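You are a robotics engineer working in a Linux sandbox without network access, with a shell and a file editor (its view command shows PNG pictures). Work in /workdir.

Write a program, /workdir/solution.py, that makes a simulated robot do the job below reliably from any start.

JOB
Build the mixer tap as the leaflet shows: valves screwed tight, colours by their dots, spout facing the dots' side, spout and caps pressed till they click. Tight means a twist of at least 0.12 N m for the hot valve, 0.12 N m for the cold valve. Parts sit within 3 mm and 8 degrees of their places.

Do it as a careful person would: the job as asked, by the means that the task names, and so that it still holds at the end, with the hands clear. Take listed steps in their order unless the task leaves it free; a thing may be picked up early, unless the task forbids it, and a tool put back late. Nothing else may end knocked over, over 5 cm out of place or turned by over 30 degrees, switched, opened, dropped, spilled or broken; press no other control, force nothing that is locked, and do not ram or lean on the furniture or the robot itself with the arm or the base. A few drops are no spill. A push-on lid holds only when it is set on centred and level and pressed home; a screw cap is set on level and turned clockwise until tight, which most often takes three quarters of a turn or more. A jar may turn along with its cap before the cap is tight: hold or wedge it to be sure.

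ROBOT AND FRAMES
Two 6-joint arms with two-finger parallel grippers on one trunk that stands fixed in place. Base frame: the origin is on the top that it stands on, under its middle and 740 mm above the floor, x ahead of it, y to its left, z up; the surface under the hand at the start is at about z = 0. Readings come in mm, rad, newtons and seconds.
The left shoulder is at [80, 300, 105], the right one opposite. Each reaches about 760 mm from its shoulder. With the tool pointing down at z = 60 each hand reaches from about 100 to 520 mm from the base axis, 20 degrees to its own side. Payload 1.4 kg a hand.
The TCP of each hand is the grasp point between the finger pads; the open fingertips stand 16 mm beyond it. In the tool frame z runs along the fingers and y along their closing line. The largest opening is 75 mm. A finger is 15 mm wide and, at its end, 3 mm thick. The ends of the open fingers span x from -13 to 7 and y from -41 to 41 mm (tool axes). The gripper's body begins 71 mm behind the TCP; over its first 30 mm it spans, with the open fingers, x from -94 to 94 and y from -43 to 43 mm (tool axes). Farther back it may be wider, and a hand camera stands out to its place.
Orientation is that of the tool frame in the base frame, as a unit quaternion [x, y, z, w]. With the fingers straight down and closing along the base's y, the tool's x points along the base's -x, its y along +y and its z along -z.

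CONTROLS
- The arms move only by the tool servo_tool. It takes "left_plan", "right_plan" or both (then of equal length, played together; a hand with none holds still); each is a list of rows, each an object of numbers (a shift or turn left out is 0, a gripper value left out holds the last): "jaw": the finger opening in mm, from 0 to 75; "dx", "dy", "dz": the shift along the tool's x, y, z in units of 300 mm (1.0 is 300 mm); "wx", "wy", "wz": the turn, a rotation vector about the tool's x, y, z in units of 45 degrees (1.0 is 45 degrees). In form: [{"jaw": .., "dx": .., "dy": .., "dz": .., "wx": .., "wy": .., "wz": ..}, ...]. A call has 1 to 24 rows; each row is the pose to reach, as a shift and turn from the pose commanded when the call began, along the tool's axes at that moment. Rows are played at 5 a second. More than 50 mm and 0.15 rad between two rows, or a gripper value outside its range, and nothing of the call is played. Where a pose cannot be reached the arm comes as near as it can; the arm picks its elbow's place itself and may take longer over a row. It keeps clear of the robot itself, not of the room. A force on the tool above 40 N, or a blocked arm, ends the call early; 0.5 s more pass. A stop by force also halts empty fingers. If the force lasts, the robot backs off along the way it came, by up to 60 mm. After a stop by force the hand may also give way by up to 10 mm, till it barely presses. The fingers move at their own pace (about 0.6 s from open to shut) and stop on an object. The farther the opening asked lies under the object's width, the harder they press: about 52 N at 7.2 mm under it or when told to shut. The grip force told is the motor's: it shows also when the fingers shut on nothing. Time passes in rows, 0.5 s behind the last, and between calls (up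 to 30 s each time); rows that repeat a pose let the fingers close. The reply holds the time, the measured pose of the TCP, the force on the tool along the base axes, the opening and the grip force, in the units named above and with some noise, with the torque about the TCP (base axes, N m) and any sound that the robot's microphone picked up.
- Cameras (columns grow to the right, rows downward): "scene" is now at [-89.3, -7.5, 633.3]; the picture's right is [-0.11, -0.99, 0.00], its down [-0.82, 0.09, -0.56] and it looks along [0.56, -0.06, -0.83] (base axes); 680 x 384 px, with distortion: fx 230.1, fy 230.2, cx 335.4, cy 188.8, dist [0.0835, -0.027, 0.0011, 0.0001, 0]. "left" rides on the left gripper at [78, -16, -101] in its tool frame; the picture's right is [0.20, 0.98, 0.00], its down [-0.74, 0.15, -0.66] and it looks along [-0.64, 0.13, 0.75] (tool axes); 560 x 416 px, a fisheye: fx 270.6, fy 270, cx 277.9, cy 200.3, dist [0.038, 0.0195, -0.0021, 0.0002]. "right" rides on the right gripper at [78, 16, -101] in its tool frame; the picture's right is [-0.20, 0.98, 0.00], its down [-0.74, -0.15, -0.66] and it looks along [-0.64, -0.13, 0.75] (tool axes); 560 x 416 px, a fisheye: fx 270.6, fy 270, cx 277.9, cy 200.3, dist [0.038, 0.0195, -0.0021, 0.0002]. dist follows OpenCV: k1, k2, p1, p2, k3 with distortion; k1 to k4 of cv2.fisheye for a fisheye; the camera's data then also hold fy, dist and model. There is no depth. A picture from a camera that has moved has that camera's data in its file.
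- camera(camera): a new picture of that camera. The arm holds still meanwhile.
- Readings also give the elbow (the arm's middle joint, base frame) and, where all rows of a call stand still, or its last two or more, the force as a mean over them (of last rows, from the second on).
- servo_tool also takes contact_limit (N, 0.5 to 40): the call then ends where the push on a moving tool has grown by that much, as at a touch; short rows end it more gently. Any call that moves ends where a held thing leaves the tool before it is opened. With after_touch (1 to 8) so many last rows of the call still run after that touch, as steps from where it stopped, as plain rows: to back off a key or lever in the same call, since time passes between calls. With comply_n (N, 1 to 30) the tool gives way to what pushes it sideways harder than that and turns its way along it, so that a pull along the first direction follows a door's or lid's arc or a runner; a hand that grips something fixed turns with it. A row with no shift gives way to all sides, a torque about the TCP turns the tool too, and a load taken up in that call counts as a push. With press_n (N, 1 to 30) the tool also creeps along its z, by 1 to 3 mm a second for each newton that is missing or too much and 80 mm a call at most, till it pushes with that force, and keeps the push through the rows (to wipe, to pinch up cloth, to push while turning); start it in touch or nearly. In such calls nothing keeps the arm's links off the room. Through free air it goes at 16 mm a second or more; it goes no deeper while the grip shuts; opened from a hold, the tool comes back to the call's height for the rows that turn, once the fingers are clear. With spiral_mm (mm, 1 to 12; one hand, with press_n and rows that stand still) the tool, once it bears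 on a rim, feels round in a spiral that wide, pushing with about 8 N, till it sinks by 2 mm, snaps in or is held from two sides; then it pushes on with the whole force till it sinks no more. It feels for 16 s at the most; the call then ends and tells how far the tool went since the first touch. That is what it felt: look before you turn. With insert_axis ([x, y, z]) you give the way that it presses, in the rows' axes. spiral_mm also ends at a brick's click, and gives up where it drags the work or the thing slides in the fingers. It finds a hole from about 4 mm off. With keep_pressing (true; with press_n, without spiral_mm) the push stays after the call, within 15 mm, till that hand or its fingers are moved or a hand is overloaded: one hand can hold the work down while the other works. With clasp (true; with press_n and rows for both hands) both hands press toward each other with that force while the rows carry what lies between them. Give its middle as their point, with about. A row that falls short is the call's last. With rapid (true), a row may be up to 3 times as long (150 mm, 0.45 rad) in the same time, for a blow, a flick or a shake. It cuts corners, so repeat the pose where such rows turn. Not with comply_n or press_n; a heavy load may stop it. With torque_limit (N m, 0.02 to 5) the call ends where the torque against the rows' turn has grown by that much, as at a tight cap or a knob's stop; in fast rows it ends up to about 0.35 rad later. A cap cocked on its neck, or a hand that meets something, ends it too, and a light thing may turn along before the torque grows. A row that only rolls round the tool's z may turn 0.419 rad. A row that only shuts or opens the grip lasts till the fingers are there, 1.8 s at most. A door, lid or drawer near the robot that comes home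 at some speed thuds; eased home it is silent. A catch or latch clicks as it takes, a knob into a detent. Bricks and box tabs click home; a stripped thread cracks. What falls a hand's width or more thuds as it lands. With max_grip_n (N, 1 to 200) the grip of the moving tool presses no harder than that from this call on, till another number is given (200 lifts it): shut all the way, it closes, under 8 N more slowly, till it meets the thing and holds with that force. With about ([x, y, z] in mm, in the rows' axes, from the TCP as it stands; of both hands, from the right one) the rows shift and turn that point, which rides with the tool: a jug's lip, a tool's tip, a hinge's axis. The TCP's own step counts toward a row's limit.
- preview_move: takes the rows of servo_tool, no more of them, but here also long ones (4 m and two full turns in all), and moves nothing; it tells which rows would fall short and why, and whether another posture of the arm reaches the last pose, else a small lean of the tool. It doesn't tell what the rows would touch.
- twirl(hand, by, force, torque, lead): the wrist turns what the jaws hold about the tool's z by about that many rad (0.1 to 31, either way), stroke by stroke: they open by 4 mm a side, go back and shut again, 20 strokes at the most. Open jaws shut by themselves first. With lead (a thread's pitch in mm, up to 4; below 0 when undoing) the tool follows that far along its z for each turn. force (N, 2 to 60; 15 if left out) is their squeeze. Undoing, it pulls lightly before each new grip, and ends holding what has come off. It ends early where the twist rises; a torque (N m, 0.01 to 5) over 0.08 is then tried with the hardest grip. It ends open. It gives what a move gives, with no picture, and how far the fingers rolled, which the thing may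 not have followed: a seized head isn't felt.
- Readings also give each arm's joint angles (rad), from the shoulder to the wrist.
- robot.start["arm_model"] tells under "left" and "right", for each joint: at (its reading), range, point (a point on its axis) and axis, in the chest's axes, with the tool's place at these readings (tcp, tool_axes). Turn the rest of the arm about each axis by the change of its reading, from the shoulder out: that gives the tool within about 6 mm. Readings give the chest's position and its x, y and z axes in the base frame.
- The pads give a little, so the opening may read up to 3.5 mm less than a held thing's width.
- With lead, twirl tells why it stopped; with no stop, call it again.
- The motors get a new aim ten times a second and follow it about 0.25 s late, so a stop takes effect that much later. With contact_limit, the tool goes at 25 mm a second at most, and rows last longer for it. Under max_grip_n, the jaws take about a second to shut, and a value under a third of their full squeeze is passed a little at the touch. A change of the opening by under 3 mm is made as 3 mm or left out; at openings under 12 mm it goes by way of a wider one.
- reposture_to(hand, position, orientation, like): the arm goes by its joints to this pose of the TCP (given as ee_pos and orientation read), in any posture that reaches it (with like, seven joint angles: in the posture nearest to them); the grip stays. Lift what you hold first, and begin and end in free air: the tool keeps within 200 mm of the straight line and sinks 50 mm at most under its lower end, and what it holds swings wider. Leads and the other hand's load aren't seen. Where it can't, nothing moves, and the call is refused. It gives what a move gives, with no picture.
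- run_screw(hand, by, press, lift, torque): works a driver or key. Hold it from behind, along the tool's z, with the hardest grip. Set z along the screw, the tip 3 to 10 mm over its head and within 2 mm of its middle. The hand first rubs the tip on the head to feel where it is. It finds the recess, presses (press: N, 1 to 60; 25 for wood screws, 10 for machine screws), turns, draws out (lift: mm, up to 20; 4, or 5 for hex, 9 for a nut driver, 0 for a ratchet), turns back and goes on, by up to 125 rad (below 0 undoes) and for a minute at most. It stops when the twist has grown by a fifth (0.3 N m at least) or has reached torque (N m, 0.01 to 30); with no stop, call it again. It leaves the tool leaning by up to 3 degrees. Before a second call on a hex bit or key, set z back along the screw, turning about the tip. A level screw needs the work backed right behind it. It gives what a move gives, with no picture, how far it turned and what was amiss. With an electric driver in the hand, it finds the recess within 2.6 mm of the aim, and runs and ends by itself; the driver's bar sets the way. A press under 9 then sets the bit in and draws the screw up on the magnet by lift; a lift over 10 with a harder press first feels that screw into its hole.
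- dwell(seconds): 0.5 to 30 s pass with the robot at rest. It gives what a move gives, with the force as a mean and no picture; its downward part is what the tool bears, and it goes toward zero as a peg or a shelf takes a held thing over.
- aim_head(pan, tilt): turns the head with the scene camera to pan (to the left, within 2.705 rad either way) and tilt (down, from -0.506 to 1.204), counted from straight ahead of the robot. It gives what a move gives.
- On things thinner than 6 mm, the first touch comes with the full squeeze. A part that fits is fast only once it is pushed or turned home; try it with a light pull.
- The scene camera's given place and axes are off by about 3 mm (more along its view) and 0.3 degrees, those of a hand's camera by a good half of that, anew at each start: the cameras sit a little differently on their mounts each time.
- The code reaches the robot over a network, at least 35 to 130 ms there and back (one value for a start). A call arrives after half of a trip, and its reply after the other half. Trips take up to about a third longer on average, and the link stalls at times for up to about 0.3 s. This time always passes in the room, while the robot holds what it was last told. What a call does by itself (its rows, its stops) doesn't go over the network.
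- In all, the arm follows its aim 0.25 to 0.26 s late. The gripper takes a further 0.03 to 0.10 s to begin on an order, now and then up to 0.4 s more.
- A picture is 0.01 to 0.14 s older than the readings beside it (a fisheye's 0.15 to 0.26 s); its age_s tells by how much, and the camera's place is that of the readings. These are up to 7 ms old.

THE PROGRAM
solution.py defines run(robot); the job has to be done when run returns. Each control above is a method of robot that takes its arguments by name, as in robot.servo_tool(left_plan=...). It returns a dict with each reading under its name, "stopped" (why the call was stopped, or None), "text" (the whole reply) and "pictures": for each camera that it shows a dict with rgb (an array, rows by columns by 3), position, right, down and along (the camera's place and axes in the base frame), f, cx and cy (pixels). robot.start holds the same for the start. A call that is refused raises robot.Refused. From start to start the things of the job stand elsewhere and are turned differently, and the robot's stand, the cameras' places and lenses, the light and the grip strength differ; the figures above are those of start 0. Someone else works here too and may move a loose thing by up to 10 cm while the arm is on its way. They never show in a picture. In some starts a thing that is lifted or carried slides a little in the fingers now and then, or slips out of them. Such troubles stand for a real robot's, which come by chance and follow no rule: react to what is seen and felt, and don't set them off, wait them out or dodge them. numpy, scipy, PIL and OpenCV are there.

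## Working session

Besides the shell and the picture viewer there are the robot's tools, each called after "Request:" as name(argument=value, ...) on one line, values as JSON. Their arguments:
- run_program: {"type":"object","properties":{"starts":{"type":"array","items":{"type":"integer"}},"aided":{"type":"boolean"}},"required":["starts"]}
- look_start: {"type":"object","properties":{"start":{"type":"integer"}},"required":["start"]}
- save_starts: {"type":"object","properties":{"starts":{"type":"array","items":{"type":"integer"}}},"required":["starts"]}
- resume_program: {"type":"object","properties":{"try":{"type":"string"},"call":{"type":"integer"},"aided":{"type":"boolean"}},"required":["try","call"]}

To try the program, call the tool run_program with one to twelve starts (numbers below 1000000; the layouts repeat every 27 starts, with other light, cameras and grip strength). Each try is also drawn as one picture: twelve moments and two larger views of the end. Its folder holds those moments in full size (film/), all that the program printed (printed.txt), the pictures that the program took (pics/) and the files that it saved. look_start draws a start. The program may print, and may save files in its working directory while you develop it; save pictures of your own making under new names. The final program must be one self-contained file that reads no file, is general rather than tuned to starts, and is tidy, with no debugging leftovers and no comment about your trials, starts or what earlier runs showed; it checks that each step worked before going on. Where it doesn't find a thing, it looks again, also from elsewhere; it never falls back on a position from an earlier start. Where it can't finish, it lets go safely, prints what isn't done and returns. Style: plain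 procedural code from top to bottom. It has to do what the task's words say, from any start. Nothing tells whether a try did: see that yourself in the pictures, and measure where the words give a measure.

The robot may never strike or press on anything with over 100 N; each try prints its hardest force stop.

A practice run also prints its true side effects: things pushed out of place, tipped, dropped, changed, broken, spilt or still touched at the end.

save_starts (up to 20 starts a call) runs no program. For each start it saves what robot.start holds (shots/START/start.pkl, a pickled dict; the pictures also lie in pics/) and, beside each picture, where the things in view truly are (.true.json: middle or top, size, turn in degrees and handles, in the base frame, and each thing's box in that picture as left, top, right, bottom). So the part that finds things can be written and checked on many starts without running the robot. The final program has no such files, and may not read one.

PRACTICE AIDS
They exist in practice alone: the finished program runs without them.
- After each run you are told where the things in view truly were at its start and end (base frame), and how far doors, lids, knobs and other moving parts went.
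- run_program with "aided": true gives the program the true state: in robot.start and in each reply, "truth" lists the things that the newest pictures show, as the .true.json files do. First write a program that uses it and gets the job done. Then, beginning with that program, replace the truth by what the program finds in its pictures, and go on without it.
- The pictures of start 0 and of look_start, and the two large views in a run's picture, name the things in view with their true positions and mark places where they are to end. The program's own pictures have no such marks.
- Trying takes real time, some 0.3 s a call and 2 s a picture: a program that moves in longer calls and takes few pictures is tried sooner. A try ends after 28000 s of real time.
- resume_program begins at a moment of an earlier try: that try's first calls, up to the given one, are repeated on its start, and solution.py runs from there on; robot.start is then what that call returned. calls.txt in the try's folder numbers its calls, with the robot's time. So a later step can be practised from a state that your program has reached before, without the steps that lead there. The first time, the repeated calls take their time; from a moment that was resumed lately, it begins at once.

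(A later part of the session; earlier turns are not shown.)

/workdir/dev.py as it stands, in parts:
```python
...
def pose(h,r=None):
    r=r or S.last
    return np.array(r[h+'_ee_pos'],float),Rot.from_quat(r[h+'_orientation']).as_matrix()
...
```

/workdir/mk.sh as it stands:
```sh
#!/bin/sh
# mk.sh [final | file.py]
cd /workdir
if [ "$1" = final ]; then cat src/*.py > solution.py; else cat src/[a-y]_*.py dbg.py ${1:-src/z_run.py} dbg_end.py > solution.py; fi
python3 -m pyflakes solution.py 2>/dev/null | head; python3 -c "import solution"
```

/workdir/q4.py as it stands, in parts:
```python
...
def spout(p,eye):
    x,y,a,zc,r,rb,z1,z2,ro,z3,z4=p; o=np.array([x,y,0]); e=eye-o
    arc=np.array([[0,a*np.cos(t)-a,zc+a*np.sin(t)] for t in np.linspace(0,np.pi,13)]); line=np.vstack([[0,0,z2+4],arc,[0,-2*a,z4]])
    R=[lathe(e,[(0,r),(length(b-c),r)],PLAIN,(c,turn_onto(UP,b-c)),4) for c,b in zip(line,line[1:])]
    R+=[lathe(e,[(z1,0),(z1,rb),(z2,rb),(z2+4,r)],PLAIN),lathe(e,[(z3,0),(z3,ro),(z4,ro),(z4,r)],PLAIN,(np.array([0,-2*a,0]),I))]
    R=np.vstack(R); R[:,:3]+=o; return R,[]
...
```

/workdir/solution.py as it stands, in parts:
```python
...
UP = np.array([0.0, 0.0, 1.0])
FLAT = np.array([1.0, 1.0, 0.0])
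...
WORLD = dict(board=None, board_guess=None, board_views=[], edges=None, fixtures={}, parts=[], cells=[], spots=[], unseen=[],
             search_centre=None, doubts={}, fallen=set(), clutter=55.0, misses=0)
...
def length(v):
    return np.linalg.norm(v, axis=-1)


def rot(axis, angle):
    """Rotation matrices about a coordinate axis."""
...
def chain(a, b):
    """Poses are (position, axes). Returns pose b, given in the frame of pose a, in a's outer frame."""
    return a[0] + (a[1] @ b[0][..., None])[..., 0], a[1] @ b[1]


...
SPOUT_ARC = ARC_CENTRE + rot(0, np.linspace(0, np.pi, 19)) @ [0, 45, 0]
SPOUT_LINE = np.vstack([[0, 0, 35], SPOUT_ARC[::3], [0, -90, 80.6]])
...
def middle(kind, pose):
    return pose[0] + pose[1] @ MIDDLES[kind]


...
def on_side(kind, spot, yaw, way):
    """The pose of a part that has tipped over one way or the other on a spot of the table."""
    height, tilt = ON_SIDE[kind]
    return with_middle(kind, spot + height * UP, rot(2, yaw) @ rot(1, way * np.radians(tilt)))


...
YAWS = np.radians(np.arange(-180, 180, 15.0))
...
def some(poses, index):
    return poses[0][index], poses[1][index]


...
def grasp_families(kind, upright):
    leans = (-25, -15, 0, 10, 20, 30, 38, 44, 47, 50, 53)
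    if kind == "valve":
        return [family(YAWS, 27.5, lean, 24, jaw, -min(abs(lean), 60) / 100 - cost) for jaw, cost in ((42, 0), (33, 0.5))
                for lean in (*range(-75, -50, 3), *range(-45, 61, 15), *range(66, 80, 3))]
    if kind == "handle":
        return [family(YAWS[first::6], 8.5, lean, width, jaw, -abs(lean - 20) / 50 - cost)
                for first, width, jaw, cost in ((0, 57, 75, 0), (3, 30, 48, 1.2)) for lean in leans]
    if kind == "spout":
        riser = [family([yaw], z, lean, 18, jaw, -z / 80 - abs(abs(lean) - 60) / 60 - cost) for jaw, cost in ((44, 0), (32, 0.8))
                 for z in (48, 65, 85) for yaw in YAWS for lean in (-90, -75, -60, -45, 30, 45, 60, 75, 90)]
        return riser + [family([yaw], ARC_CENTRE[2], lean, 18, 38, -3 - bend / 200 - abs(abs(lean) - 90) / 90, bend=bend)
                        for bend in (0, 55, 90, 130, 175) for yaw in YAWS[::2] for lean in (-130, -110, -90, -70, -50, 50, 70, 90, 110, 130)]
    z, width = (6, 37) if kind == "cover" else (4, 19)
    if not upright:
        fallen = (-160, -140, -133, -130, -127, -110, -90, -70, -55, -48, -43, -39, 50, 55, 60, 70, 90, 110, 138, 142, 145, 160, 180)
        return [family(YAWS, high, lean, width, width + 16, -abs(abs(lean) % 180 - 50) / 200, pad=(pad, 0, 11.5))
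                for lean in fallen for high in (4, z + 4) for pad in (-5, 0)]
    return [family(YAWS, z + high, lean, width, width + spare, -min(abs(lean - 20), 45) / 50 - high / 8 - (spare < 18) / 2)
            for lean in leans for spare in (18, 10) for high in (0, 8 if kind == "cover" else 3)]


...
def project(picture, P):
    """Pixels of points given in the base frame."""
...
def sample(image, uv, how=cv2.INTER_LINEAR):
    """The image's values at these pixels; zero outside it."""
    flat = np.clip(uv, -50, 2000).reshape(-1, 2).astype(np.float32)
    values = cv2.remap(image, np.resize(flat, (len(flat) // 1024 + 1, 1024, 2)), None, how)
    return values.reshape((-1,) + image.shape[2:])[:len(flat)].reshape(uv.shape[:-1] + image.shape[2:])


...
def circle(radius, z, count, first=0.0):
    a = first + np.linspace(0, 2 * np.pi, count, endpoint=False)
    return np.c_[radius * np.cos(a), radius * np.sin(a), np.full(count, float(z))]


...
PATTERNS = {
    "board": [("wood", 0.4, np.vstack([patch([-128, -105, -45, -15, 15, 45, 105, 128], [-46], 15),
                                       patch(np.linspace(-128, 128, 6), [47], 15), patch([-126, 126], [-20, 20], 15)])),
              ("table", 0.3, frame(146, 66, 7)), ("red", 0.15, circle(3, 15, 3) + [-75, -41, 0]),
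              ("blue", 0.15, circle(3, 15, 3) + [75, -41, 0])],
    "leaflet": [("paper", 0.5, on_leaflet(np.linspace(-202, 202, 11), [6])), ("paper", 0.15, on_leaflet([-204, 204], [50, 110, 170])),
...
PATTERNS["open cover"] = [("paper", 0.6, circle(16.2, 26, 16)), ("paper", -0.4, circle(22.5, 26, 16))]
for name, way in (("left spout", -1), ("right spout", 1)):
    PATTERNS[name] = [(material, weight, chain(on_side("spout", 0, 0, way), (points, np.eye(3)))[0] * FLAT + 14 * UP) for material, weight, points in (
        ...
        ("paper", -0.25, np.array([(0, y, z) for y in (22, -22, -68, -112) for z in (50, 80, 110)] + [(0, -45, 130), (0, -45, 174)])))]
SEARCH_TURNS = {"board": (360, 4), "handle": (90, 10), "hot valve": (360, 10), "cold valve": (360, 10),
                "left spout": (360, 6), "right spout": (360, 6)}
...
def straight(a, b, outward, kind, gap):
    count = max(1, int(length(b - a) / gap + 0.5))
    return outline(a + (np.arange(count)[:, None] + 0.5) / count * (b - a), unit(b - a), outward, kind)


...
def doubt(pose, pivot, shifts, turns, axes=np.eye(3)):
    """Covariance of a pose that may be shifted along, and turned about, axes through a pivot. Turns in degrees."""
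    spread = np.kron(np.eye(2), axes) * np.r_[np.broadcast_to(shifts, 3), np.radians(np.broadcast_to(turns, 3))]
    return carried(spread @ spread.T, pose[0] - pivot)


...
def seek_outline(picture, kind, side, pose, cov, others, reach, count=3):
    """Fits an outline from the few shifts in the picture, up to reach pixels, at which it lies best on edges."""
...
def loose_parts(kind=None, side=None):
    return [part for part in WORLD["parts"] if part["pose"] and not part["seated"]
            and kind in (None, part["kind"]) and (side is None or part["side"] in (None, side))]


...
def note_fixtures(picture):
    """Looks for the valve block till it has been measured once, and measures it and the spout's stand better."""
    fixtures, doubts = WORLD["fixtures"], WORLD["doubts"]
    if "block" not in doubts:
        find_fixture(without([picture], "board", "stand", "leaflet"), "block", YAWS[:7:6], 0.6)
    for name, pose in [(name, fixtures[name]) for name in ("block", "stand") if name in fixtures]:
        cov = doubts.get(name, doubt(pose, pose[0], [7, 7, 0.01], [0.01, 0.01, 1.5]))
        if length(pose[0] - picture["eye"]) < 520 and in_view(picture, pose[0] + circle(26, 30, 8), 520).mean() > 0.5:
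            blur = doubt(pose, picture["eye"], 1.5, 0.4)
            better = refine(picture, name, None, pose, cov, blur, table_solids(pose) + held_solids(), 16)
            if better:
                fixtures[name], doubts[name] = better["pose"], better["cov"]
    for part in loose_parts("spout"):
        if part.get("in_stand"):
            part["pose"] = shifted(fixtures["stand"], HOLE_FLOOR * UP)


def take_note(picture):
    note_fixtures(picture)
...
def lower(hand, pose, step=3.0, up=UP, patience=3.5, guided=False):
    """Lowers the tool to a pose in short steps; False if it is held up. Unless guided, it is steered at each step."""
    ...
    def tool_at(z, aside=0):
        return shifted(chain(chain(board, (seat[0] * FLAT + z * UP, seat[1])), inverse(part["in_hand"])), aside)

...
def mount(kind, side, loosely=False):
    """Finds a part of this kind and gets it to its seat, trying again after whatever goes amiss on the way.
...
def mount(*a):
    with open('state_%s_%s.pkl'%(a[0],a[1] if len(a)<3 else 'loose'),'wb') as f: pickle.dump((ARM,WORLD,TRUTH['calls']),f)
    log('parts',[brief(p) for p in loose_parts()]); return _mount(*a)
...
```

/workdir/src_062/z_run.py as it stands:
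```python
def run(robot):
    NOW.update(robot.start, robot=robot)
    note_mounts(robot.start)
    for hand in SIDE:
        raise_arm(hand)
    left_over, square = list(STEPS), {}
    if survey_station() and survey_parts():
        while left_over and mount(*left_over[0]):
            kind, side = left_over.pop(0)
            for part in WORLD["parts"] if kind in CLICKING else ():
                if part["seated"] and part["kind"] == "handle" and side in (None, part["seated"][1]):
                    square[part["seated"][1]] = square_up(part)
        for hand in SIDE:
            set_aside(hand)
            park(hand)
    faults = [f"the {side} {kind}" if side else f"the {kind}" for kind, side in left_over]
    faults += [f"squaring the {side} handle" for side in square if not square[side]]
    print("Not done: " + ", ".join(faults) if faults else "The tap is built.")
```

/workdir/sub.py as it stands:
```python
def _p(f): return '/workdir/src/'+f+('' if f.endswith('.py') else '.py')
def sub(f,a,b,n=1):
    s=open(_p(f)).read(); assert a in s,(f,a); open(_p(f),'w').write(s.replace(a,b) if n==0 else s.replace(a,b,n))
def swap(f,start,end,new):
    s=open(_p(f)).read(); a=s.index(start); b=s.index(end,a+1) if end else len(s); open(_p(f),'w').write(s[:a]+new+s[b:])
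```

```bash
cd /workdir; cat dbg.py | head -120; grep -n "screw_down" -A40 runs/062_start92/log.txt | cut -c1-220 | sed -n 1,60p
```

```text
import pickle,time,traceback,os
np.set_printoptions(precision=1,suppress=True,linewidth=170)
KINDS={'valve cover':'cover','cross handle':'handle','hot valve':'valve','cold valve':'valve','index cap':'cap','spout':'spout'}
SHOTS=[]; TRUTH={'calls':0,'depth':0,'tag':[]}
def log(*a):
    with open('log.txt','a') as f: print('%4d'%TRUTH['calls'],' '*TRUTH['depth'],*a,file=f)
def state():
    return dict(now={k:v for k,v in NOW.items() if k not in('robot','pictures','heard','arm_model')},call=TRUTH['calls'],
        arm={h:dict(ARM[h],held=ARM[h]['held'] and dict(ARM[h]['held']),barred=list(ARM[h]['barred'])) for h in SIDE},world=dict(WORLD,fixtures=dict(WORLD['fixtures']),parts=[dict(p) for p in WORLD['parts']],board_views=[]))
_photograph=photograph
def photograph(camera):
    p=_photograph(camera); d=dict(NOW['pictures'][camera]); d['jpg']=cv2.imencode('.png',d.pop('rgb'))[1]
    with open('shots.pkl','ab') as f: pickle.dump(dict(state(),camera=camera,data=d,tag='/'.join(TRUTH['tag'])),f)
    return p
_call=call
def call(name,**k):
    TRUTH['calls']+=1; r=_call(name,**k); t=r['text']
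    if r['stopped'] or 'out of reach' in t: log('STOP',r['stopped'],[l[:200] for l in t.split('\n') if 'out of reach' in l] or (t[:200] if r['stopped']=='refused' else ''))
    if 'press_n' in k: log('PRESS',('spiral' if 'spiral_mm' in k else k['press_n']),where([h for h in SIDE if h+'_plan' in k][0]),[l[:200] for l in t.split('\n') if not l.startswith(('left','right','chest','head','t:','truth'))])
    for l in t.split('\n'):
        if any(w in l.lower() for w in('sound','click','thud','crack','heard')): log('SOUND',l[:200])
    return r
def brief(v):
        if 'blur' in v: return '[%.2f, %.3f, %.1f]'%(v['high'],v['yaw'],np.degrees(v['blur']))
        if 'share' in v and 'merit' in v: return 'fit %.2f/%d'%(v['share'],v['support'])
        if 'way' in v: return 'plan %s drag s%.1f g%.1f tool %s lean %d y_z %.2f shift %s'%(v['hand'],v['score'],v['gain'],v['tool'][0],np.degrees(np.arccos(-v['tool'][1][2,2])),v['tool'][1][2,1],v['way'][-1])
        if 'tool' in v: return 'plan %s w%d j%d s%.1f tool %s lean %d%s'%(v['hand'],v['width'],v['jaw'],v['score'],v['tool'][0],np.degrees(np.arccos(-v['tool'][1][2,2])),' spot %s'%v['spot'][0] if 'spot' in v else '')
        if 'kind' in v: return '%s %s %s'%(v['side'] or '',v['kind'],brief(v['pose']))
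        return 'pic' if 'camera' in v else 'dict'
    if isinstance(v,tuple) and len(v)==2 and isinstance(v[1],np.ndarray) and v[1].shape==(3,3): return '%s t%.0f'%(v[0],np.degrees(tilt_of(v[1])))
    if isinstance(v,(list,tuple)): return '['+', '.join(brief(x) for x in v[:6])+']'
    return '%.2f'%v if isinstance(v,float) else str(v)
def traced(name,enter=False,extra=None):
    fn=globals()[name]
    def w(*a,**k):
        s=' '.join(brief(x) for x in a)
        if enter: log(name,s)
        TRUTH['depth']+=1; TRUTH['tag'].append(name)
        try: r=fn(*a,**k)
        finally: TRUTH['depth']-=1; TRUTH['tag'].pop()
        log(name if enter else name+' '+s,'->',brief(r),extra(*a) if extra else ''); return r
    globals()[name]=w
_set_jaw=set_jaw
def set_jaw(hand,jaw,force=200):
    w=_set_jaw(hand,jaw,force)
    if jaw==0 and 'screw_down' not in TRUTH['tag']: log('grip %.1f'%w,where(hand))
    return w
def true_of(kind): return [(t['centre'],t['yaw'],t['tilt']) for t in NOW.get('truth',[]) if KINDS.get(t['name'])==kind]
def held_note(pic):
    h=ARM[pic['camera']]['held']; d=chain(inverse(h['gripped']),h['in_hand']); G=h['gripped'][1]
    return 'shift %s turn %s'%(h['in_hand'][0]+h['in_hand'][1][:,2]*10-h['gripped'][0]-G[:,2]*10,np.degrees(G@turn_vector(d[1])))
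def where(hand,*a):
    return 'at %s F %s w %.1f'%(tool_pose(hand)[0],np.array(NOW[hand+'_ft_force']),opening(hand))
for n in('mount','square_up','take_again','turn_by','back_out','press_again','drag','pick_up','put_down','put_in_place','screw_down','inspect','feed'): traced(n,True)
for n in('survey_station','survey_parts','is_upturned','plan_for','refit','off_seat','stroke_plan','look_at'): traced(n)
traced('calibrate',extra=lambda h:(ARM[h]['calibrated'],np.degrees(ARM[h]['fix'][:6])))
def tnote(h):
    k=ARM[h]['held'] and ARM[h]['held']['kind']; b=WORLD['board']
    return ['%s y%d t%d'%(chain(inverse(b),(np.array(c),np.eye(3)))[0],(y-np.degrees(yaw_of(b[1]))+180)%360-180,t) for c,y,t in true_of(k or 'spout') if length((np.array(c)-tool_pose(h)[0])*FLAT)<70]
_watch=watch
def watch(h,p,m):
    r=_watch(h,p,m); log('watch ->',r,'eye %s'%chain(inverse(WORLD['board']),true_camera(OTHER[h],joints(OTHER[h])))[0].round()); return r
_observe=observe
def observe(h,camera,board,cov):
    r=_observe(h,camera,board,cov); l=chain(inverse(board),held_pose(h))
    log('observe','own' if h==camera else 'oth','->','None' if r is None else 'sd %.1f'%least_sure(r)[0],TRUTH['b'],'foot',l[0],'t%.1f y%.1f'%(np.degrees(tilt_of(l[1])),np.degrees(yaw_of(l[1]))),*tnote(h)); return r
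_measure_held=measure_held
def measure_held(h,pic,*a):
    g=ARM[h]['held']['in_hand']; r=_measure_held(h,pic,*a); n=ARM[h]['held']['in_hand']
    if 'feed' not in TRUTH['tag']: log('measure_held ->',r is not None,'shift',n[0]-g[0],'turn',np.degrees(turn_vector(n[1]@g[1].T)))
    return r
traced('lower',extra=where); traced('press_home',True,extra=where); traced('face_front',True,extra=lambda h,p:tnote(h))
_board_in=board_in
def board_in(pic):
    r=_board_in(pic); TRUTH['b']='b?' if r[0] is WORLD['board'] else 'b%.1f'%least_sure(carried(r[1],61*UP))[0]; return r
_send=send
def send(hand,*a,**k):
    r=_send(hand,*a,**k)
    if TRUTH['tag'][-1:]==['press_home'] and not NOW['clicked']: log('push',where(hand),'turn',np.degrees(turn_vector(read_pose(hand)[1]@ARM[hand]['aim'][1].T)) if ARM[hand]['aim'] else '')
    return r
_mount=mount
def mount(*a):
    with open('state_%s_%s.pkl'%(a[0],a[1] if len(a)<3 else 'loose'),'wb') as f: pickle.dump((ARM,WORLD,TRUTH['calls']),f)
    log('parts',[brief(p) for p in loose_parts()]); return _mount(*a)
def resume(robot,path,step):
    A,W,c=pickle.load(open('/workdir/runs/%s/state_%s_%s.pkl'%(path,*step),'rb')); NOW.update(robot.start,robot=robot); ARM.update(A); WORLD.update(W); TRUTH['calls']=c
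    if 'left_ee_pos' not in NOW: call('dwell',seconds=.5)
    return STEPS[STEPS.index(step):]
def resume_at(robot,path,call_no):
    with open('/workdir/runs/%s/shots.pkl'%path,'rb') as f:
        while True:
            s=pickle.load(f)
            if s['call']>=call_no: break
    assert s['call']==call_no,s['call']
    NOW.update(robot.start,robot=robot); ARM.update(s['arm']); WORLD.update(s['world']); TRUTH['calls']=call_no
    for h in SIDE:
        if ARM[h]['held']: ARM[h]['held']=[p for p in WORLD['parts'] if p['pose'] is None][0]
    if 'left_ee_pos' not in NOW: call('dwell',seconds=.5)
_nudge=nudge
def nudge(hand,shift,*a,**k):
    if TRUTH['tag'][-1:]==['feed']: log('nudge_up')
    return _nudge(hand,shift,*a,**k)
43: 120   screw_down hot valve [380.5 235.5  42. ] t0
44- 120    stroke_plan hot -> [left, 0.00, 1.92, 4.19] 
45- 163    STOP stopped in row 17 (left hand): the torque grew by the amount asked; the commanded pose is now the measured one 
46- 164    STOP stopped in row 2 (left hand): the torque grew by the amount asked; the commanded pose is now the measured one 
47: 166   screw_down -> True 
48- 167   off_seat pic hot valve [380.5 235.5  42. ] t0 -> [-0.16, -0.000, 5.0] 
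49- 167  mount -> True 
50- 167  parts [' spout [292.8 -66.4   7. ] t0', 'cold valve [430.2 281.8  15.4] t98', ' handle [432.  112.1  -0.5] t0', ' handle [241.7 275.8  -0. ] t0', 'cold cap [472.3 491.2   0.2] t0', 'hot cap [136.7  15.3   0.3] t
51- 167  mount valve cold
52- 167   plan_for [cold valve [430.2 281.8  15.4] t98] cold -> [cold valve [430.2 281.8  15.4] t98, plan left w24 j33 s-2.9 tool [439.1 308.8  20.6] lean 29] 
53- 167   pick_up cold valve [430.2 281.8  15.4] t98 plan left w24 j33 s-2.9 tool [439.1 308.8  20.6] lean 29
54- 170    refit pic cold valve [430.2 281.8  15.4] t98 -> True 
55- 177    lower left [438.  309.6  22.7] t148 6 [-0.   0.5  0.9] 8 -> True at [437.3 309.6  21.6] F [-2.1  0.1  0.7] w 33.2
56- 178    grip 23.6 at [437.3 309.7  21.8] F [ 0.  -1.1 -0.2] w 23.6
57- 180    grip 23.6 at [437.3 308.9  38.5] F [ 2.6  0.4 -0.5] w 23.6
58- 181    measure_held -> True shift [1.2 0.4 1. ] turn [-0.5 -0.8  1.6]
59- 181   pick_up -> True 
60- 181   put_in_place left cold False
61- 181    feed left [75. -0. 47.] t0
62- 184     grip 23.6 at [266.4 130.6 100.7] F [ 0.5 -1.8  0.3] w 23.6
63- 186     observe own -> sd 1.4 b0.8 foot [71.7 -0.  70.8] t1.1 y149.4 [ 72.1  -2.8 107. ] y-33 t1
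64- 188     watch -> True eye [163. 130. 206.]
65- 189     observe oth -> sd 0.5 b0.9 foot [71.8 -0.2 70.7] t1.3 y149.4 [ 71.3  -3.5 107. ] y-33 t1
66- 192     observe own -> sd 0.6 b0.9 foot [75.2  0.2 67.9] t0.3 y149.9 [ 76.3  -4.3 104. ] y-32 t2
67- 193     observe oth -> sd 0.4 b0.9 foot [75.4  0.  67.9] t0.2 y149.9 [ 76.3  -4.3 104. ] y-32 t2
68- 198     lower left [264.1 128.9  89.9] t109 -> True at [263.2 129.   89.4] F [ 0.5  1.7 -1.9] w 23.6
69- 201     lower left [264.1 128.7  74.9] t109 3 -> False at [265.3 129.4  86.6] F [-9.5  2.   9.9] w 23.6
70- 202     grip 23.6 at [265.3 129.4  86.6] F [-8.7  1.4  9.7] w 23.6
71- 204     observe own -> sd 1.4 b0.5 foot [77.8 -2.7 60.8] t2.4 y150.1 [75.6 -6.4 97. ] y-32 t3
72- 205     observe oth -> sd 0.5 b0.8 foot [77.1 -2.2 61. ] t1.7 y150.1 [75.6 -6.4 97. ] y-32 t3
73- 205     nudge_up
74- 208     observe own -> sd 0.6 b0.8 foot [76.2 -5.5 68.3] t1.8 y149.9 [ 74.9  -8.5 104. ] y-32 t2
75- 209     observe oth -> sd 0.4 b0.9 foot [76.2 -5.6 68.4] t1.7 y149.9 [ 74.9  -8.5 104. ] y-32 t2
76- 213     observe own -> sd 0.6 b0.7 foot [75.6  0.3 68.2] t0.5 y150.0 [ 75.6  -3.6 104. ] y-32 t2
77- 214     observe oth -> sd 0.4 b0.9 foot [75.9  0.1 68.2] t0.5 y150.0 [ 75.6  -3.6 104. ] y-32 t2
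78- 220     lower left [263.6 128.   88.9] t108 -> True at [263.8 127.6  88.8] F [-0.1  2.1  0. ] w 23.6
79- 223     lower left [263.6 127.8  73.9] t108 3 -> False at [267.2 128.7  87.1] F [-8.1  3.1  7.9] w 23.6
80- 224     grip 23.6 at [267.2 128.8  87. ] F [-8.9  2.5  8.7] w 23.6
81- 226     observe own -> sd 1.5 b0.5 foot [79.5 -4.7 61. ] t9.8 y149.8 [74.9 -4.3 96. ] y-32 t9
82- 227     observe oth -> sd 0.5 b0.9 foot [79.3 -4.7 61. ] t10.2 y150.0 [74.9 -4.3 96. ] y-32 t9
83- 227     nudge_up
84- 230     observe own -> sd 0.6 b0.7 foot [79.3 -7.3 68.4] t10.9 y149.3 [ 75.6  -6.4 104. ] y-33 t10
85- 231     observe oth -> sd 0.4 b0.9 foot [79.5 -7.4 68.4] t11.0 y149.3 [ 75.6  -6.4 104. ] y-33 t10
86- 231    feed -> False 
87- 232    grip 23.6 at [260.3 130.4  97.3] F [ 0.9 -0.4 -1.2] w 23.6
--
123: 288   screw_down cold valve [274.9 128.9  42. ] t0
124- 288    stroke_plan cold -> [left, 0.00, 1.48, 4.19] 
125- 329    STOP stopped in row 16 (left hand): the torque grew by the amount asked; the commanded pose is now the measured one 
126- 330    STOP stopped in row 2 (left hand): the torque grew by the amount asked; the commanded pose is now the measured one 
127: 332   screw_down -> True 
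128- 333   off_seat pic cold valve [274.9 128.9  42. ] t0 -> [0.56, 0.000, 5.0] 
129- 333  mount -> True 
130- 333  parts [' spout [292.8 -66.4   7. ] t0', ' handle [432.  112.1  -0.5] t0', ' handle [241.7 275.8  -0. ] t0', 'cold cap [472.3 491.2   0.2] t0', 'hot cap [136.7  15.3   0.3] t0', 'hot valve [445.6 316.8   9.5] t8
131- 333  mount cover hot
132- 333   plan_for [ cover [72.3 70.8  0.8] t1,  cover [608.  472.5  -0.1] t1] hot -> [ cover [72.3 70.8  0.8] t1, plan left w37 j55 s-0.4 tool [68.7 74.6 20. ] lean 20] 
133- 333   pick_up  cover [72.3 70.8  0.8] t1 plan left w37 j55 s-0.4 tool [68.7 74.6 20. ] lean 20
134- 335    refit pic  cover [72.3 70.8  0.8] t1 -> True 
135- 341    lower left [68.4 72.6 20.8] t160 6 [-0.2  0.3  0.9] 8 -> True at [68.5 71.6 21.2] F [-1.4  0.7  0.1] w 55.2
136- 342    grip 36.0 at [68.8 72.2 20.1] F [-0.9  0.6  0.9] w 36.0
```

```bash
cd /workdir; sed -n 160,168p runs/062_start92/calls.txt | cut -c1-400; ls runs/062_start92; awk '{ if (length($0)>140) print FILENAME": "FNR": "length($0) }' src/*.py
```

```text
160 422.0 s servo_tool
161 423.1 s servo_tool
162 425.1 s servo_tool
163 429.9 s servo_tool
164 430.8 s servo_tool
165 432.2 s servo_tool
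166 433.9 s servo_tool
167 434.0 s camera
168 440.1 s servo_tool
calls.txt
film
film.png
log.txt
pics
printed.txt
shots.pkl
solution.py
state_cap_cold.pkl
state_cap_hot.pkl
state_cover_cold.pkl
state_cover_hot.pkl
state_handle_cold.pkl
state_handle_hot.pkl
state_spout_None.pkl
state_valve_cold.pkl
state_valve_hot.pkl
src/c_plan.py: 90: 141
src/c_plan.py: 315: 142
src/f_search.py: 48: 151
src/j_find.py: 116: 149
src/j_find.py: 129: 143
src/k_handle.py: 16: 145
src/l_mount.py: 121: 153
src/l_mount.py: 267: 141
src/l_mount.py: 443: 144
```

```bash
cd /workdir; for s in c_plan:90 c_plan:315 f_search:48 j_find:116 j_find:129 k_handle:16 l_mount:121 l_mount:267 l_mount:443; do f=${s%:*}; n=${s#*:}; echo "== $s"; sed -n "${n}p" src/$f.py; done; sed -n 48,82p src/c_plan.py; cat src/g_outline.py
```

```text
== c_plan:90
                        for bend in (0, 55, 90, 130, 175) for yaw in YAWS[::2] for lean in (-130, -110, -90, -70, -50, 50, 70, 90, 110, 130)]
== c_plan:315
                best = dict(hand=hand, tool=some((p, R), score.argmax()), way=way - way[0], end=some(poses, -1), score=value.max(), gain=gain)
== f_search:48
    PATTERNS[name] = [(material, weight, chain(on_side("spout", 0, 0, way), (points, np.eye(3)))[0] * FLAT + 14 * UP) for material, weight, points in (
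== j_find:116
    for kind in WORLD["fallen"] - {part["kind"] for part in WORLD["parts"] if part["kind"] == "spout" and not (part["pose"] and not part["seated"])}:
== j_find:129
    hole, rim = (sample(picture["image"], project(picture, pose[0] + circle(r, z, 12) @ pose[1].T)).mean(1) for r, z in ((3.5, 26), (9.5, 25)))
== k_handle:16
        searches = [(doubt(pose, pose[0], [2, 2, 1], [0.5, 0.5, 1]), 8) if part.get("in_stand") else (doubt(pose, middle(kind, pose), 4, 2), 20)]
== l_mount:121
        if not lower(hand, tool_at(seat[0][2] + (2 if kind == "spout" else -2)), 3, patience=6, guided=True) and kind == "valve" and WORLD["misses"] > 1:
== l_mount:267
    fits = [seek_outline(picture, kind, part["side"], (seat[0], rot(2, angle) @ seat[1]), cov, others, 4 + 2 * shifts[2]) for angle in turns]
== l_mount:443
            spouts = [spout for spout in loose_parts("spout") if spout is not parts[0] and length(spout["pose"][0] - parts[0]["pose"][0]) < 250]


def around(points, axes, floor, pad=PAD, rise=False):
    """Tool poses that have these points between the pads, drawn back or else raised till the fingertips clear the floor."""
    p = points - (axes @ pad[..., None])[..., 0]
    lowest = p[..., 2] + np.minimum(-11 * axes[..., 2, 0], 5 * axes[..., 2, 0]) + 16 * axes[..., 2, 2]
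    way = UP if rise else -axes[..., 2] / np.maximum(-axes[..., 2:, 2], 0.3)
    return p + np.maximum(floor - lowest, 0)[..., None] * way, axes


def family(yaws, z, lean, width, jaw, merit, skew=0, roll=0, pad=PAD, bend=0):
    """Grasps that differ in their turn about the part's axis. They bring the point at height z on it to pad.

    On the spout, bend moves them on along its arc."""
    return np.array([(yaw, *np.radians([lean, skew, roll, bend]), z, width, jaw, merit, *pad) for yaw in yaws])


def rough_valve_grasps():
    """Grasps that serve only to shift a lying valve: skewed ones turn it as the fingers shut, others pinch it lengthwise."""
    across = [family(YAWS, z, sign * lean, width, jaw + abs(skew) / 3, -abs(lean - 100) / 100 - abs(skew) / 30 - cost, skew)
              for z, width, jaw, cost in ((27.5, 24, 42, 0), (27.5, 24, 32, 0.5), (9, 18, 32, 0.6), (9, 18, 25, 0.8), (56, 8, 24, 1))
              for lean in (55, 75, 98, 120, 135, 143) for sign in (-1, 1) for skew in (-45, -25, 0, 25, 45)]
    lengthwise = [family(np.radians(np.arange(0, 360, 3)), z, 90 + lean, z, z + 16, -cost, 0, sign * (90 + roll),
                         (x + out * np.cos(way), sign * z / 2, deep + out * np.sin(way)))
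                  for z, out, cost in ((46, 5.5, 0.7), (34, 7.5, 1.0)) for sign in (-1, 1)
                  for x, deep, way, lean, roll in ((5, 11, 0, 0, 12), (4.5, 15.5, 0.8, 8, 8), (4.5, 15.5, 0.8, 16, 0),
                                                   (4.5, 15.5, 0.8, 0, 16), (4.5, 15.5, 0.8, 16, 16), (0, 16, 1.57, 12, 0))]
    return across + lengthwise


def grasp_families(kind, upright):
    leans = (-25, -15, 0, 10, 20, 30, 38, 44, 47, 50, 53)
    if kind == "valve":
        return [family(YAWS, 27.5, lean, 24, jaw, -min(abs(lean), 60) / 100 - cost) for jaw, cost in ((42, 0), (33, 0.5))
                for lean in (*range(-75, -50, 3), *range(-45, 61, 15), *range(66, 80, 3))]
# ------------------------------------------------------------------ outlines

# An outline is a table of rows: point, tangent, outward direction, and the kind of step the picture shows there.
PLAIN, WARM, RED, BLUE, DARK = range(5)
COLOUR = {"hot": RED, "cold": BLUE, None: PLAIN}
# The share of an outline that has to lie on edges, and the distance over the error across and along a view.
LEAST_SHARE = {"valve": 0.36, "cover": 0.38, "handle": 0.45, "cap": 0.6, "spout": 0.36, "block": 0.5, "stand": 0.45}
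SHARPNESS = np.array([700.0, 700.0, 100.0])
# Profiles of the round parts: pairs of height and radius, from the foot up.
PROFILES = {
    "foot": [(0, 0), (0, 7.4), (1.8, 8.75)],
    "seal": [(2, 8.9), (5.2, 8.9)],
    "thread": [(5.5, 8.75), (18.5, 8.75)],
    "nut": [(19, 8.75), (19, 12.5), (21, 12.5), (34, 11.8), (34, 6.5)],
    "collar": [(34.5, 6.5), (45.8, 6.5), (45.8, 3)],
    "stem": [(46.5, 3), (68.5, 3), (70, 2), (70, 0)],
    "cover": [(0, 0), (0, 18.3), (16, 18.3), (22, 15.5), (26, 9.5), (26, 6.8)],
    "hub": [(0, 0), (0, 11), (17, 11), (17, 4.2)],
    "spoke": [(13, 3.6), (23, 5), (27, 4.8), (28.5, 3.5), (28.5, 0)],
    "cap": [(0, 0), (0, 9.3), (9.8, 9.3), (12.3, 5), (12.3, 0)],
    "spigot": [(0, 0), (0, 10), (19, 10)],
    "bulb": [(19.4, 10), (19.4, 15.9), (28.2, 15.9), (35.5, 9)],
    "outlet": [(80.6, 0), (80.6, 10.8), (94.5, 10.8), (94.5, 9)],
}


def outline(P, tangent, outward, kind):
    return np.column_stack([P, np.broadcast_to(tangent, P.shape), np.broadcast_to(outward, P.shape), np.full(len(P), kind)])


def straight(a, b, outward, kind, gap):
    count = max(1, int(length(b - a) / gap + 0.5))
    return outline(a + (np.arange(count)[:, None] + 0.5) / count * (b - a), unit(b - a), outward, kind)


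def ring(centre, radius, kind, gap=2.5):
    outward = circle(1, 0, max(10, int(2 * np.pi * radius / gap)))
    return outline(centre + radius * outward, np.cross(UP, outward), outward, kind)


def border(eye, z, radius, way, kind):
    """Where a colour ends round a cylinder, upward or downward, on the side that faces the eye."""
    rows = ring(z * UP, radius, kind, 1.6)
    rows = rows[(unit(eye - rows[:, :3]) * rows[:, 6:9]).sum(1) > 0.25]
    rows[:, 6:9] = way * UP
    return rows


def box_outline(eye, centre, half, kind):
    rows, axis = [], np.eye(3)
    for i, j, k in ((0, 1, 2), (1, 2, 0), (2, 0, 1)):
        for a, b in ((1, 1), (1, -1), (-1, 1), (-1, -1)):
            if (a * (eye - centre)[i] > half[i]) != (b * (eye - centre)[j] > half[j]):
                middle = centre + a * half[i] * axis[i] + b * half[j] * axis[j]
                rows.append(straight(middle - half[k] * axis[k], middle + half[k] * axis[k], a * axis[i] + b * axis[j], kind, 5))
    return np.vstack(rows)


def lathe(eye, profile, kind, pose=(np.zeros(3), np.eye(3)), gap=1.6):
    """The contour of a round body as seen from the eye."""
    eye = (eye - pose[0]) @ pose[1]
    profile, rows = np.array(profile, float), [np.zeros((0, 10))]
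    normals = unit(np.diff(profile, axis=0) * [1, -1])
    for (z, r), (z2, r2), (out, up) in zip(profile, profile[1:], normals):
        cosine = (r * out - up * (eye[2] - z)) / (out * np.hypot(*eye[:2]) + 1e-9)
        for angle in np.arctan2(eye[1], eye[0]) + np.arccos([cosine] if abs(cosine) < 1 else []) * np.array([[1], [-1]]):
            for way in rot(2, angle)[:, :, 0]:
                rows.append(straight(r * way + z * UP, r2 * way + z2 * UP, out * way + up * UP, kind, gap))
    for (z, r), below, above in zip(profile[1:], normals, normals[1:]):
        edge = ring(z * UP, r, kind, gap)
        faces = [normal[0] * edge[:, 6:9] + normal[1] * UP for normal in (below, above)]
        facing = [((eye - edge[:, :3]) * face).sum(1) > 0 for face in faces]
        edge[:, 6:9] = faces[0] + faces[1]
        rows.append(edge[(facing[0] != facing[1]) & (below[0] * above[1] > below[1] * above[0])])
    rows = np.vstack(rows)
    return np.c_[pose[0] + rows[:, :3] @ pose[1].T, rows[:, 3:6] @ pose[1].T, rows[:, 6:9] @ pose[1].T, rows[:, 9]]


def outline_of(kind, side, eye):
    """What a thing shows of its edges, in its own frame, to an eye given in that frame."""
    if kind == "board":
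        rows = [box_outline(eye, 7.5 * UP, [134.5, 54.4, 7.5], WARM)]
        rows += [ring(np.array([x, -40.8, 15]), 9.85, colour) for x, colour in ((-75, RED), (75, BLUE))]
        rows += [ring(screw, 3.85, PLAIN) for screw in patch([-122.2, 122.2], [-42, 42], 15.5)]
        rows += [ring(np.array([x, 0, SOCKET_TOP]), r, PLAIN, 3.5) for x in SOCKET_X.values() for r in (19.05, 9.7 if x else 10.5)]
    elif kind == "block":
        rows = [box_outline(eye, 13 * UP, [75, 30, 13], WARM)] + [ring(np.array([x, 0, 26]), 10.5, DARK) for x in BLOCK_HOLES]
    elif kind == "stand":
        rows = [box_outline(eye, centre, half, WARM) for centre, half, _, _ in SOLIDS["stand"][:2]]
        rows += [lathe(eye, [(8, 8), (80, 8)], WARM, (SPOUT_ARC[-1] * FLAT, np.eye(3)), 4)]
    elif kind == "valve":
        rows = [lathe(eye, PROFILES[name], WARM) for name in ("foot", "thread", "nut", "stem")]
        rows += [lathe(eye, PROFILES[name], COLOUR[side]) for name in ("seal", "collar")]
        rows += [border(eye, z, r, way, COLOUR[side]) for z, r, way in ((2, 8.9, -1), (5.2, 8.9, 1), (34, 6.5, -1))]
    elif kind == "handle":
        rows = [lathe(eye, PROFILES["spoke"], PLAIN, (8.5 * UP, rot(2, a) @ rot(1, np.pi / 2))) for a in YAWS[::6]]
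        rows += [lathe(eye, PROFILES["hub"], PLAIN), ring(17 * UP, 4.2, DARK, 1.6)]
    elif kind == "spout":
        line = np.vstack([SPOUT_LINE[:1], SPOUT_ARC, SPOUT_LINE[-1:] + 14 * UP])
        rows = [lathe(eye, [(0, 9), (length(b - a), 9)], PLAIN, (a, turn_onto(UP, b - a)), 3) for a, b in zip(line, line[1:])]
        rows += [lathe(eye, PROFILES["spigot"], WARM, gap=1.2), lathe(eye, PROFILES["bulb"], PLAIN)]
        rows += [lathe(eye, PROFILES["outlet"], PLAIN, (SPOUT_ARC[-1] * FLAT, np.eye(3)))]
    elif kind == "cover":
        rows = [lathe(eye, PROFILES["cover"], PLAIN)]
        rows += [ring(26 * UP, 6.8, DARK, 0.8)] if eye[2] > 26 else [ring(0 * UP, 14.2, PLAIN)] if eye[2] < 0 else []
    else:
        rows = [lathe(eye, PROFILES["cap"], COLOUR[side], gap=1.2)]
    return np.vstack(rows)


def edge_response(picture, uv, normal, kind, width=0.6):
    """The strength of the step across each outline point, where it is of the kind expected."""
    inner, outer = (sample(picture["image"], uv + sign * width * normal, cv2.INTER_CUBIC) for sign in (-1, 1))
    step = length(inner - outer)
    a, b = uv - (width + 1.4) * normal, uv + (width + 1.4) * normal
    warm, red = (sample(picture[name], a) - sample(picture[name], b) for name in ("warm", "red"))
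    gate = np.select([kind == WARM, kind == RED, kind == BLUE, kind == DARK],
                     [warm / 0.08, red / 0.1, -warm / 0.1, (outer - inner).sum(-1) / (step + 1e-6)], 1.0)
    return step * np.clip(gate, 0, 1) * usable(picture, a) * usable(picture, b)


def visible_outline(picture, kind, side, pose, others):
    """Points, pixels, outward normals in the picture and kinds of those outline points that the camera can see."""
    rows = outline_of(kind, side, (picture["eye"] - pose[0]) @ pose[1])
    P = pose[0] + rows[:, :3] @ pose[1].T
    uv = project(picture, P)
    along, outward = (project(picture, P + 0.05 * rows[:, i:i + 3] @ pose[1].T) - uv for i in (3, 6))
    normal = unit(along[:, ::-1] * [-1, 1])
    normal *= np.where((normal * outward).sum(1) < 0, -1, 1)[:, None]
    seen = usable(picture, uv + 2 * normal) & usable(picture, uv - 2 * normal) & (length(along) > 0.01)
    core = [(c, np.maximum(half - 0.5, 0), R, max(r - 1.6, 0)) for c, half, R, r in moved(SOLIDS[kind], pose)]
    seen[seen] = ~hidden(picture["eye"], P[seen], core + others + picture["solids"])
    return P[seen], uv[seen], normal[seen], rows[seen, 9]


def nudged(pose, change):
    return pose[0] + change[:3], turn(change[3:]) @ pose[1]


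def carried(cov, arm):
    """A covariance of shifts and turns about one point, told about a point this far from it."""
    spread = np.block([[np.eye(3), -np.cross(np.eye(3), arm)], [np.zeros((3, 3)), np.eye(3)]])
    return spread @ cov @ spread.T


def doubt(pose, pivot, shifts, turns, axes=np.eye(3)):
    """Covariance of a pose that may be shifted along, and turned about, axes through a pivot. Turns in degrees."""
    spread = np.kron(np.eye(2), axes) * np.r_[np.broadcast_to(shifts, 3), np.radians(np.broadcast_to(turns, 3))]
    return carried(spread @ spread.T, pose[0] - pivot)


def fit_outline(picture, kind, side, pose, cov, others, change=np.zeros(6), reaches=(6, 4, 2.5, 1.5, 1.5)):
    """Moves a pose, as far as its covariance allows, till the thing's outline lies on the picture's edges."""
    prior = np.linalg.inv(cov)
    for reach in reaches:
        now = nudged(pose, change)
        P, uv, normal, kinds = visible_outline(picture, kind, side, now, others)
        if len(P) < 8:
            return dict(pose=pose, support=0, share=0, strain=0, merit=-99)
        steps, i = np.arange(-reach - 0.5, reach + 0.6, 0.25), np.arange(len(P))
        response = edge_response(picture, uv[:, None] + steps[:, None] * normal[:, None], normal[:, None], kinds[:, None])
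        inner = response[:, 1:-1]
        peaks = inner * ((inner >= response[:, :-2]) & (inner > response[:, 2:]))
        j = (np.sqrt(peaks) * np.exp(-0.5 * (steps[1:-1] / reach) ** 2)).argmax(1)
        a, b, c = response[i, j], response[i, j + 1], response[i, j + 2]
        offset = steps[j + 1] + 0.125 * np.clip((a - c) / np.minimum(a - 2 * b + c, -1e-9), -1, 1)
        weight = ramp(peaks[i, j], 0.04, 0.19)
        slope = np.stack([((project(picture, P + 0.05 * e) - uv) * normal).sum(1) / 0.05 for e in np.eye(3)], 1)
        J = np.c_[slope, np.cross(P - now[0], slope)]
        step, scale = np.zeros(6), max(0.5, reach / 3.5)
        for _ in range(6):
            w = 0.25 * weight / (1 + ((offset - J @ step) / scale) ** 2) ** 1.5 / scale ** 2
            info = J.T @ (J * w[:, None])
            step = np.linalg.solve(info + prior, J.T @ (w * offset) - prior @ change)
        change = np.r_[change[:3] + step[:3], turn_vector(turn(step[3:]) @ turn(change[3:]))]
    support, strain = (weight * np.exp(-0.5 * ((offset - J @ step) / 0.7) ** 2)).sum(), change @ prior @ change
    return dict(pose=nudged(pose, change), change=change, info=info, cov=np.linalg.inv(info + prior), support=support,
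                share=support / len(P), strain=strain, merit=support - 0.35 * len(P) - strain / 2)


def seek_outline(picture, kind, side, pose, cov, others, reach, count=3):
    """Fits an outline from the few shifts in the picture, up to reach pixels, at which it lies best on edges."""
    P, uv, normal, kinds = visible_outline(picture, kind, side, pose, others)
    if len(P) < 8:
        return fit_outline(picture, kind, side, pose, cov, others)
    P, uv, normal, kinds = (values[::len(P) // 130 + 1] for values in (P, uv, normal, kinds))
    shifts = np.stack(np.meshgrid(*[np.arange(-reach, reach + 0.1, 2.0)] * 2), -1)
    response = np.minimum(edge_response(picture, uv + shifts[:, :, None], normal, kinds, 1.5), 0.5)
    score = (response @ np.where(kinds == PLAIN, 0.4, 1)).astype(np.float32)
    peaks = score >= cv2.dilate(score, np.ones((5, 5)))
    slope = np.stack([(project(picture, P + 0.05 * e) - uv) / 0.05 for e in np.eye(3)], -1)
    J = np.concatenate([slope, np.cross((P - pose[0])[:, None], slope)], -1).mean(0)
    gain = cov @ J.T @ np.linalg.inv(J @ cov @ J.T + np.eye(2))
    fits = [fit_outline(picture, kind, side, pose, cov, others, gain @ shift)
            for shift in shifts[peaks][np.argsort(-score[peaks])[:count]]]
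    return max(fits, key=lambda fit: fit["merit"])


def refine(picture, kind, side, pose, cov, blur, others, reach):
    """A pose and its covariance, bettered by a picture whose own errors have the covariance blur. None if it doesn't show."""
    way = pose[0] - picture["eye"]
    blur = blur + doubt(pose, pose[0], length(way) / SHARPNESS, 0.3, turn_onto(UP, way))
    fit = seek_outline(picture, kind, side, pose, cov + blur, others, reach)
    if fit["share"] < LEAST_SHARE[kind] or fit["support"] < 8 or fit["strain"] > 16:
        return None
    gain = cov @ np.linalg.inv(cov + blur)
    return dict(fit, pose=nudged(pose, gain @ fit["change"]), cov=cov - gain @ (cov + blur - fit["cov"]) @ gain.T)
```

```bash
cd /workdir; grep -l "Traceback\|Error" runs/0[3-6]*/log.txt runs/0[3-6]*/printed.txt 2>/dev/null; ls runs | awk -F_ '$1>=44' | wc -l; cat dbg_end.py
cat > ed.py <<'EOF'
from sub import *
sub('c_plan','''                        for bend in (0, 55, 90, 130, 175) for yaw in YAWS[::2] for lean in (-130, -110, -90, -70, -50, 50, 70, 90, 110, 130)]''',
'''                        for bend in (0, 55, 90, 130, 175) for yaw in YAWS[::2]
                        for lean in (*range(-130, -49, 20), *range(50, 131, 20))]''')
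sub('c_plan','''                best = dict(hand=hand, tool=some((p, R), score.argmax()), way=way - way[0], end=some(poses, -1), score=value.max(), gain=gain)''',
'''                best = dict(hand=hand, tool=some((p, R), score.argmax()), way=way - way[0], end=some(poses, -1),
                            score=value.max(), gain=gain)''')
sub('c_plan','''                 for z in (48, 65, 85) for yaw in YAWS for lean''','''                 for z in (48, 65, 85) for yaw in YAWS for lean''')
swap('f_search','''for name, way in (("left spout", -1), ("right spout", 1)):''','SEARCH_TURNS =','''SPOUT_PATTERN = [
    ("paper", 0.5, np.vstack([SPOUT_ARC[::2], [(0, 0, z) for z in range(25, 100, 14)], SPOUT_LINE[-1] + 8 * UP])),
    ("brass", 0.25, np.array([(0, y, z) for y in (-5, 5) for z in (4, 13)])),
    ("paper", -0.25, np.array([(0, y, z) for y in (22, -22, -68, -112) for z in (50, 80, 110)] + [(0, -45, 130), (0, -45, 174)]))]
for name, way in (("left spout", -1), ("right spout", 1)):
    PATTERNS[name] = [(material, weight, chain(on_side("spout", 0, 0, way), (points, np.eye(3)))[0] * FLAT + 14 * UP)
                      for material, weight, points in SPOUT_PATTERN]
''')
sub('j_find','''    for kind in WORLD["fallen"] - {part["kind"] for part in WORLD["parts"] if part["kind"] == "spout" and not (part["pose"] and not part["seated"])}:
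''','''    spout_taken = any(part["kind"] == "spout" and (part["seated"] or not part["pose"]) for part in WORLD["parts"])
    for kind in WORLD["fallen"] - ({"spout"} if spout_taken else set()):
''')
sub('j_find','''    hole, rim = (sample(picture["image"], project(picture, pose[0] + circle(r, z, 12) @ pose[1].T)).mean(1) for r, z in ((3.5, 26), (9.5, 25)))
''','''    rings = [pose[0] + circle(r, z, 12) @ pose[1].T for r, z in ((3.5, 26), (9.5, 25))]
    hole, rim = (sample(picture["image"], project(picture, P)).mean(1) for P in rings)
''')
sub('k_handle','''    if kind == "spout":
        searches = [(doubt(pose, pose[0], [2, 2, 1], [0.5, 0.5, 1]), 8) if part.get("in_stand") else (doubt(pose, middle(kind, pose), 4, 2), 20)]
''','''    if part.get("in_stand"):
        searches = [(doubt(pose, pose[0], [2, 2, 1], [0.5, 0.5, 1]), 8)]
    elif kind == "spout":
        searches = [(doubt(pose, middle(kind, pose), 4, 2), 20)]
''')
sub('l_mount','''        if not lower(hand, tool_at(seat[0][2] + (2 if kind == "spout" else -2)), 3, patience=6, guided=True) and kind == "valve" and WORLD["misses"] > 1:
''','''        sank = lower(hand, tool_at(seat[0][2] + (2 if kind == "spout" else -2)), 3, patience=6, guided=True)
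        if not sank and kind == "valve" and WORLD["misses"] > 1:
''')
sub('l_mount','''    fits = [seek_outline(picture, kind, part["side"], (seat[0], rot(2, angle) @ seat[1]), cov, others, 4 + 2 * shifts[2]) for angle in turns]
''','''    fits = [seek_outline(picture, kind, part["side"], (seat[0], rot(2, angle) @ seat[1]), cov, others, 4 + 2 * shifts[2])
            for angle in turns]
''')
sub('l_mount','''            spouts = [spout for spout in loose_parts("spout") if spout is not parts[0] and length(spout["pose"][0] - parts[0]["pose"][0]) < 250]
            if spouts and mount("spout", None, True):
''','''            gaps = [length(spout["pose"][0] - parts[0]["pose"][0]) for spout in loose_parts("spout") if spout is not parts[0]]
            if min(gaps, default=999) < 250 and mount("spout", None, True):
''')
sub('g_outline','''                middle = centre + a * half[i] * axis[i] + b * half[j] * axis[j]
                rows.append(straight(middle - half[k] * axis[k], middle + half[k] * axis[k],''','''                edge = centre + a * half[i] * axis[i] + b * half[j] * axis[j]
                rows.append(straight(edge - half[k] * axis[k], edge + half[k] * axis[k],''')
EOF
python3 ed.py; grep -n "in_stand" src/*.py | cut -c1-150; ./mk.sh final; awk '{ if (length($0)>140) print FILENAME": "FNR": "length($0) }' solution.py
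python3 - <<'EOF'
import ast,re
s=open('/workdir/solution.py').read(); t=ast.parse(s)
names=[n.name for n in t.body if isinstance(n,ast.FunctionDef)]
for n in t.body:
    if isinstance(n,ast.Assign):
        for x in ast.walk(n):
            if isinstance(x,ast.Name) and isinstance(x.ctx,ast.Store) and x.id.isupper(): names.append(x.id)
print([n for n in set(names) if len(re.findall(r'\b'+n+r'\b',s))<2])
# unused parameters
for f in ast.walk(t):
    if isinstance(f,ast.FunctionDef):
        used={x.id for x in ast.walk(f) if isinstance(x,ast.Name)}
        u=[a.arg for a in f.args.args+f.args.kwonlyargs if a.arg not in used]
        if u: print(f.name,u)
print(re.findall(r'open\(|truth|pickle|print\(',s))
EOF
```

```text
113
_run=run
def run(robot):
    try: _run(robot)
    except Exception: log(traceback.format_exc()); print(traceback.format_exc()[-600:])
    log('cpu',time.process_time())
src/j_find.py:13:    return [part for part in loose_parts() if not part.get("in_stand")]
src/j_find.py:194:        if part.get("in_stand"):
src/j_find.py:259:                               seated=False, in_stand=True, range=0))
src/k_handle.py:15:    if part.get("in_stand"):
src/k_handle.py:85:    trusted = part.get("in_stand") or not shown or length(before[0] - part.get("missed_at", np.inf)) < 8
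src/k_handle.py:86:    there = (part.get("in_stand") or shown) and refit(picture, part) or trusted
src/k_handle.py:139:                        width=max(plan["width"], opening(hand)), in_stand=False)
src/k_handle.py:145:    part["range"] = 0 if part.get("in_stand") else 999
src/l_mount.py:453:                part["range"] = 0 if part.get("in_stand") else 999
[]
['print(']
```

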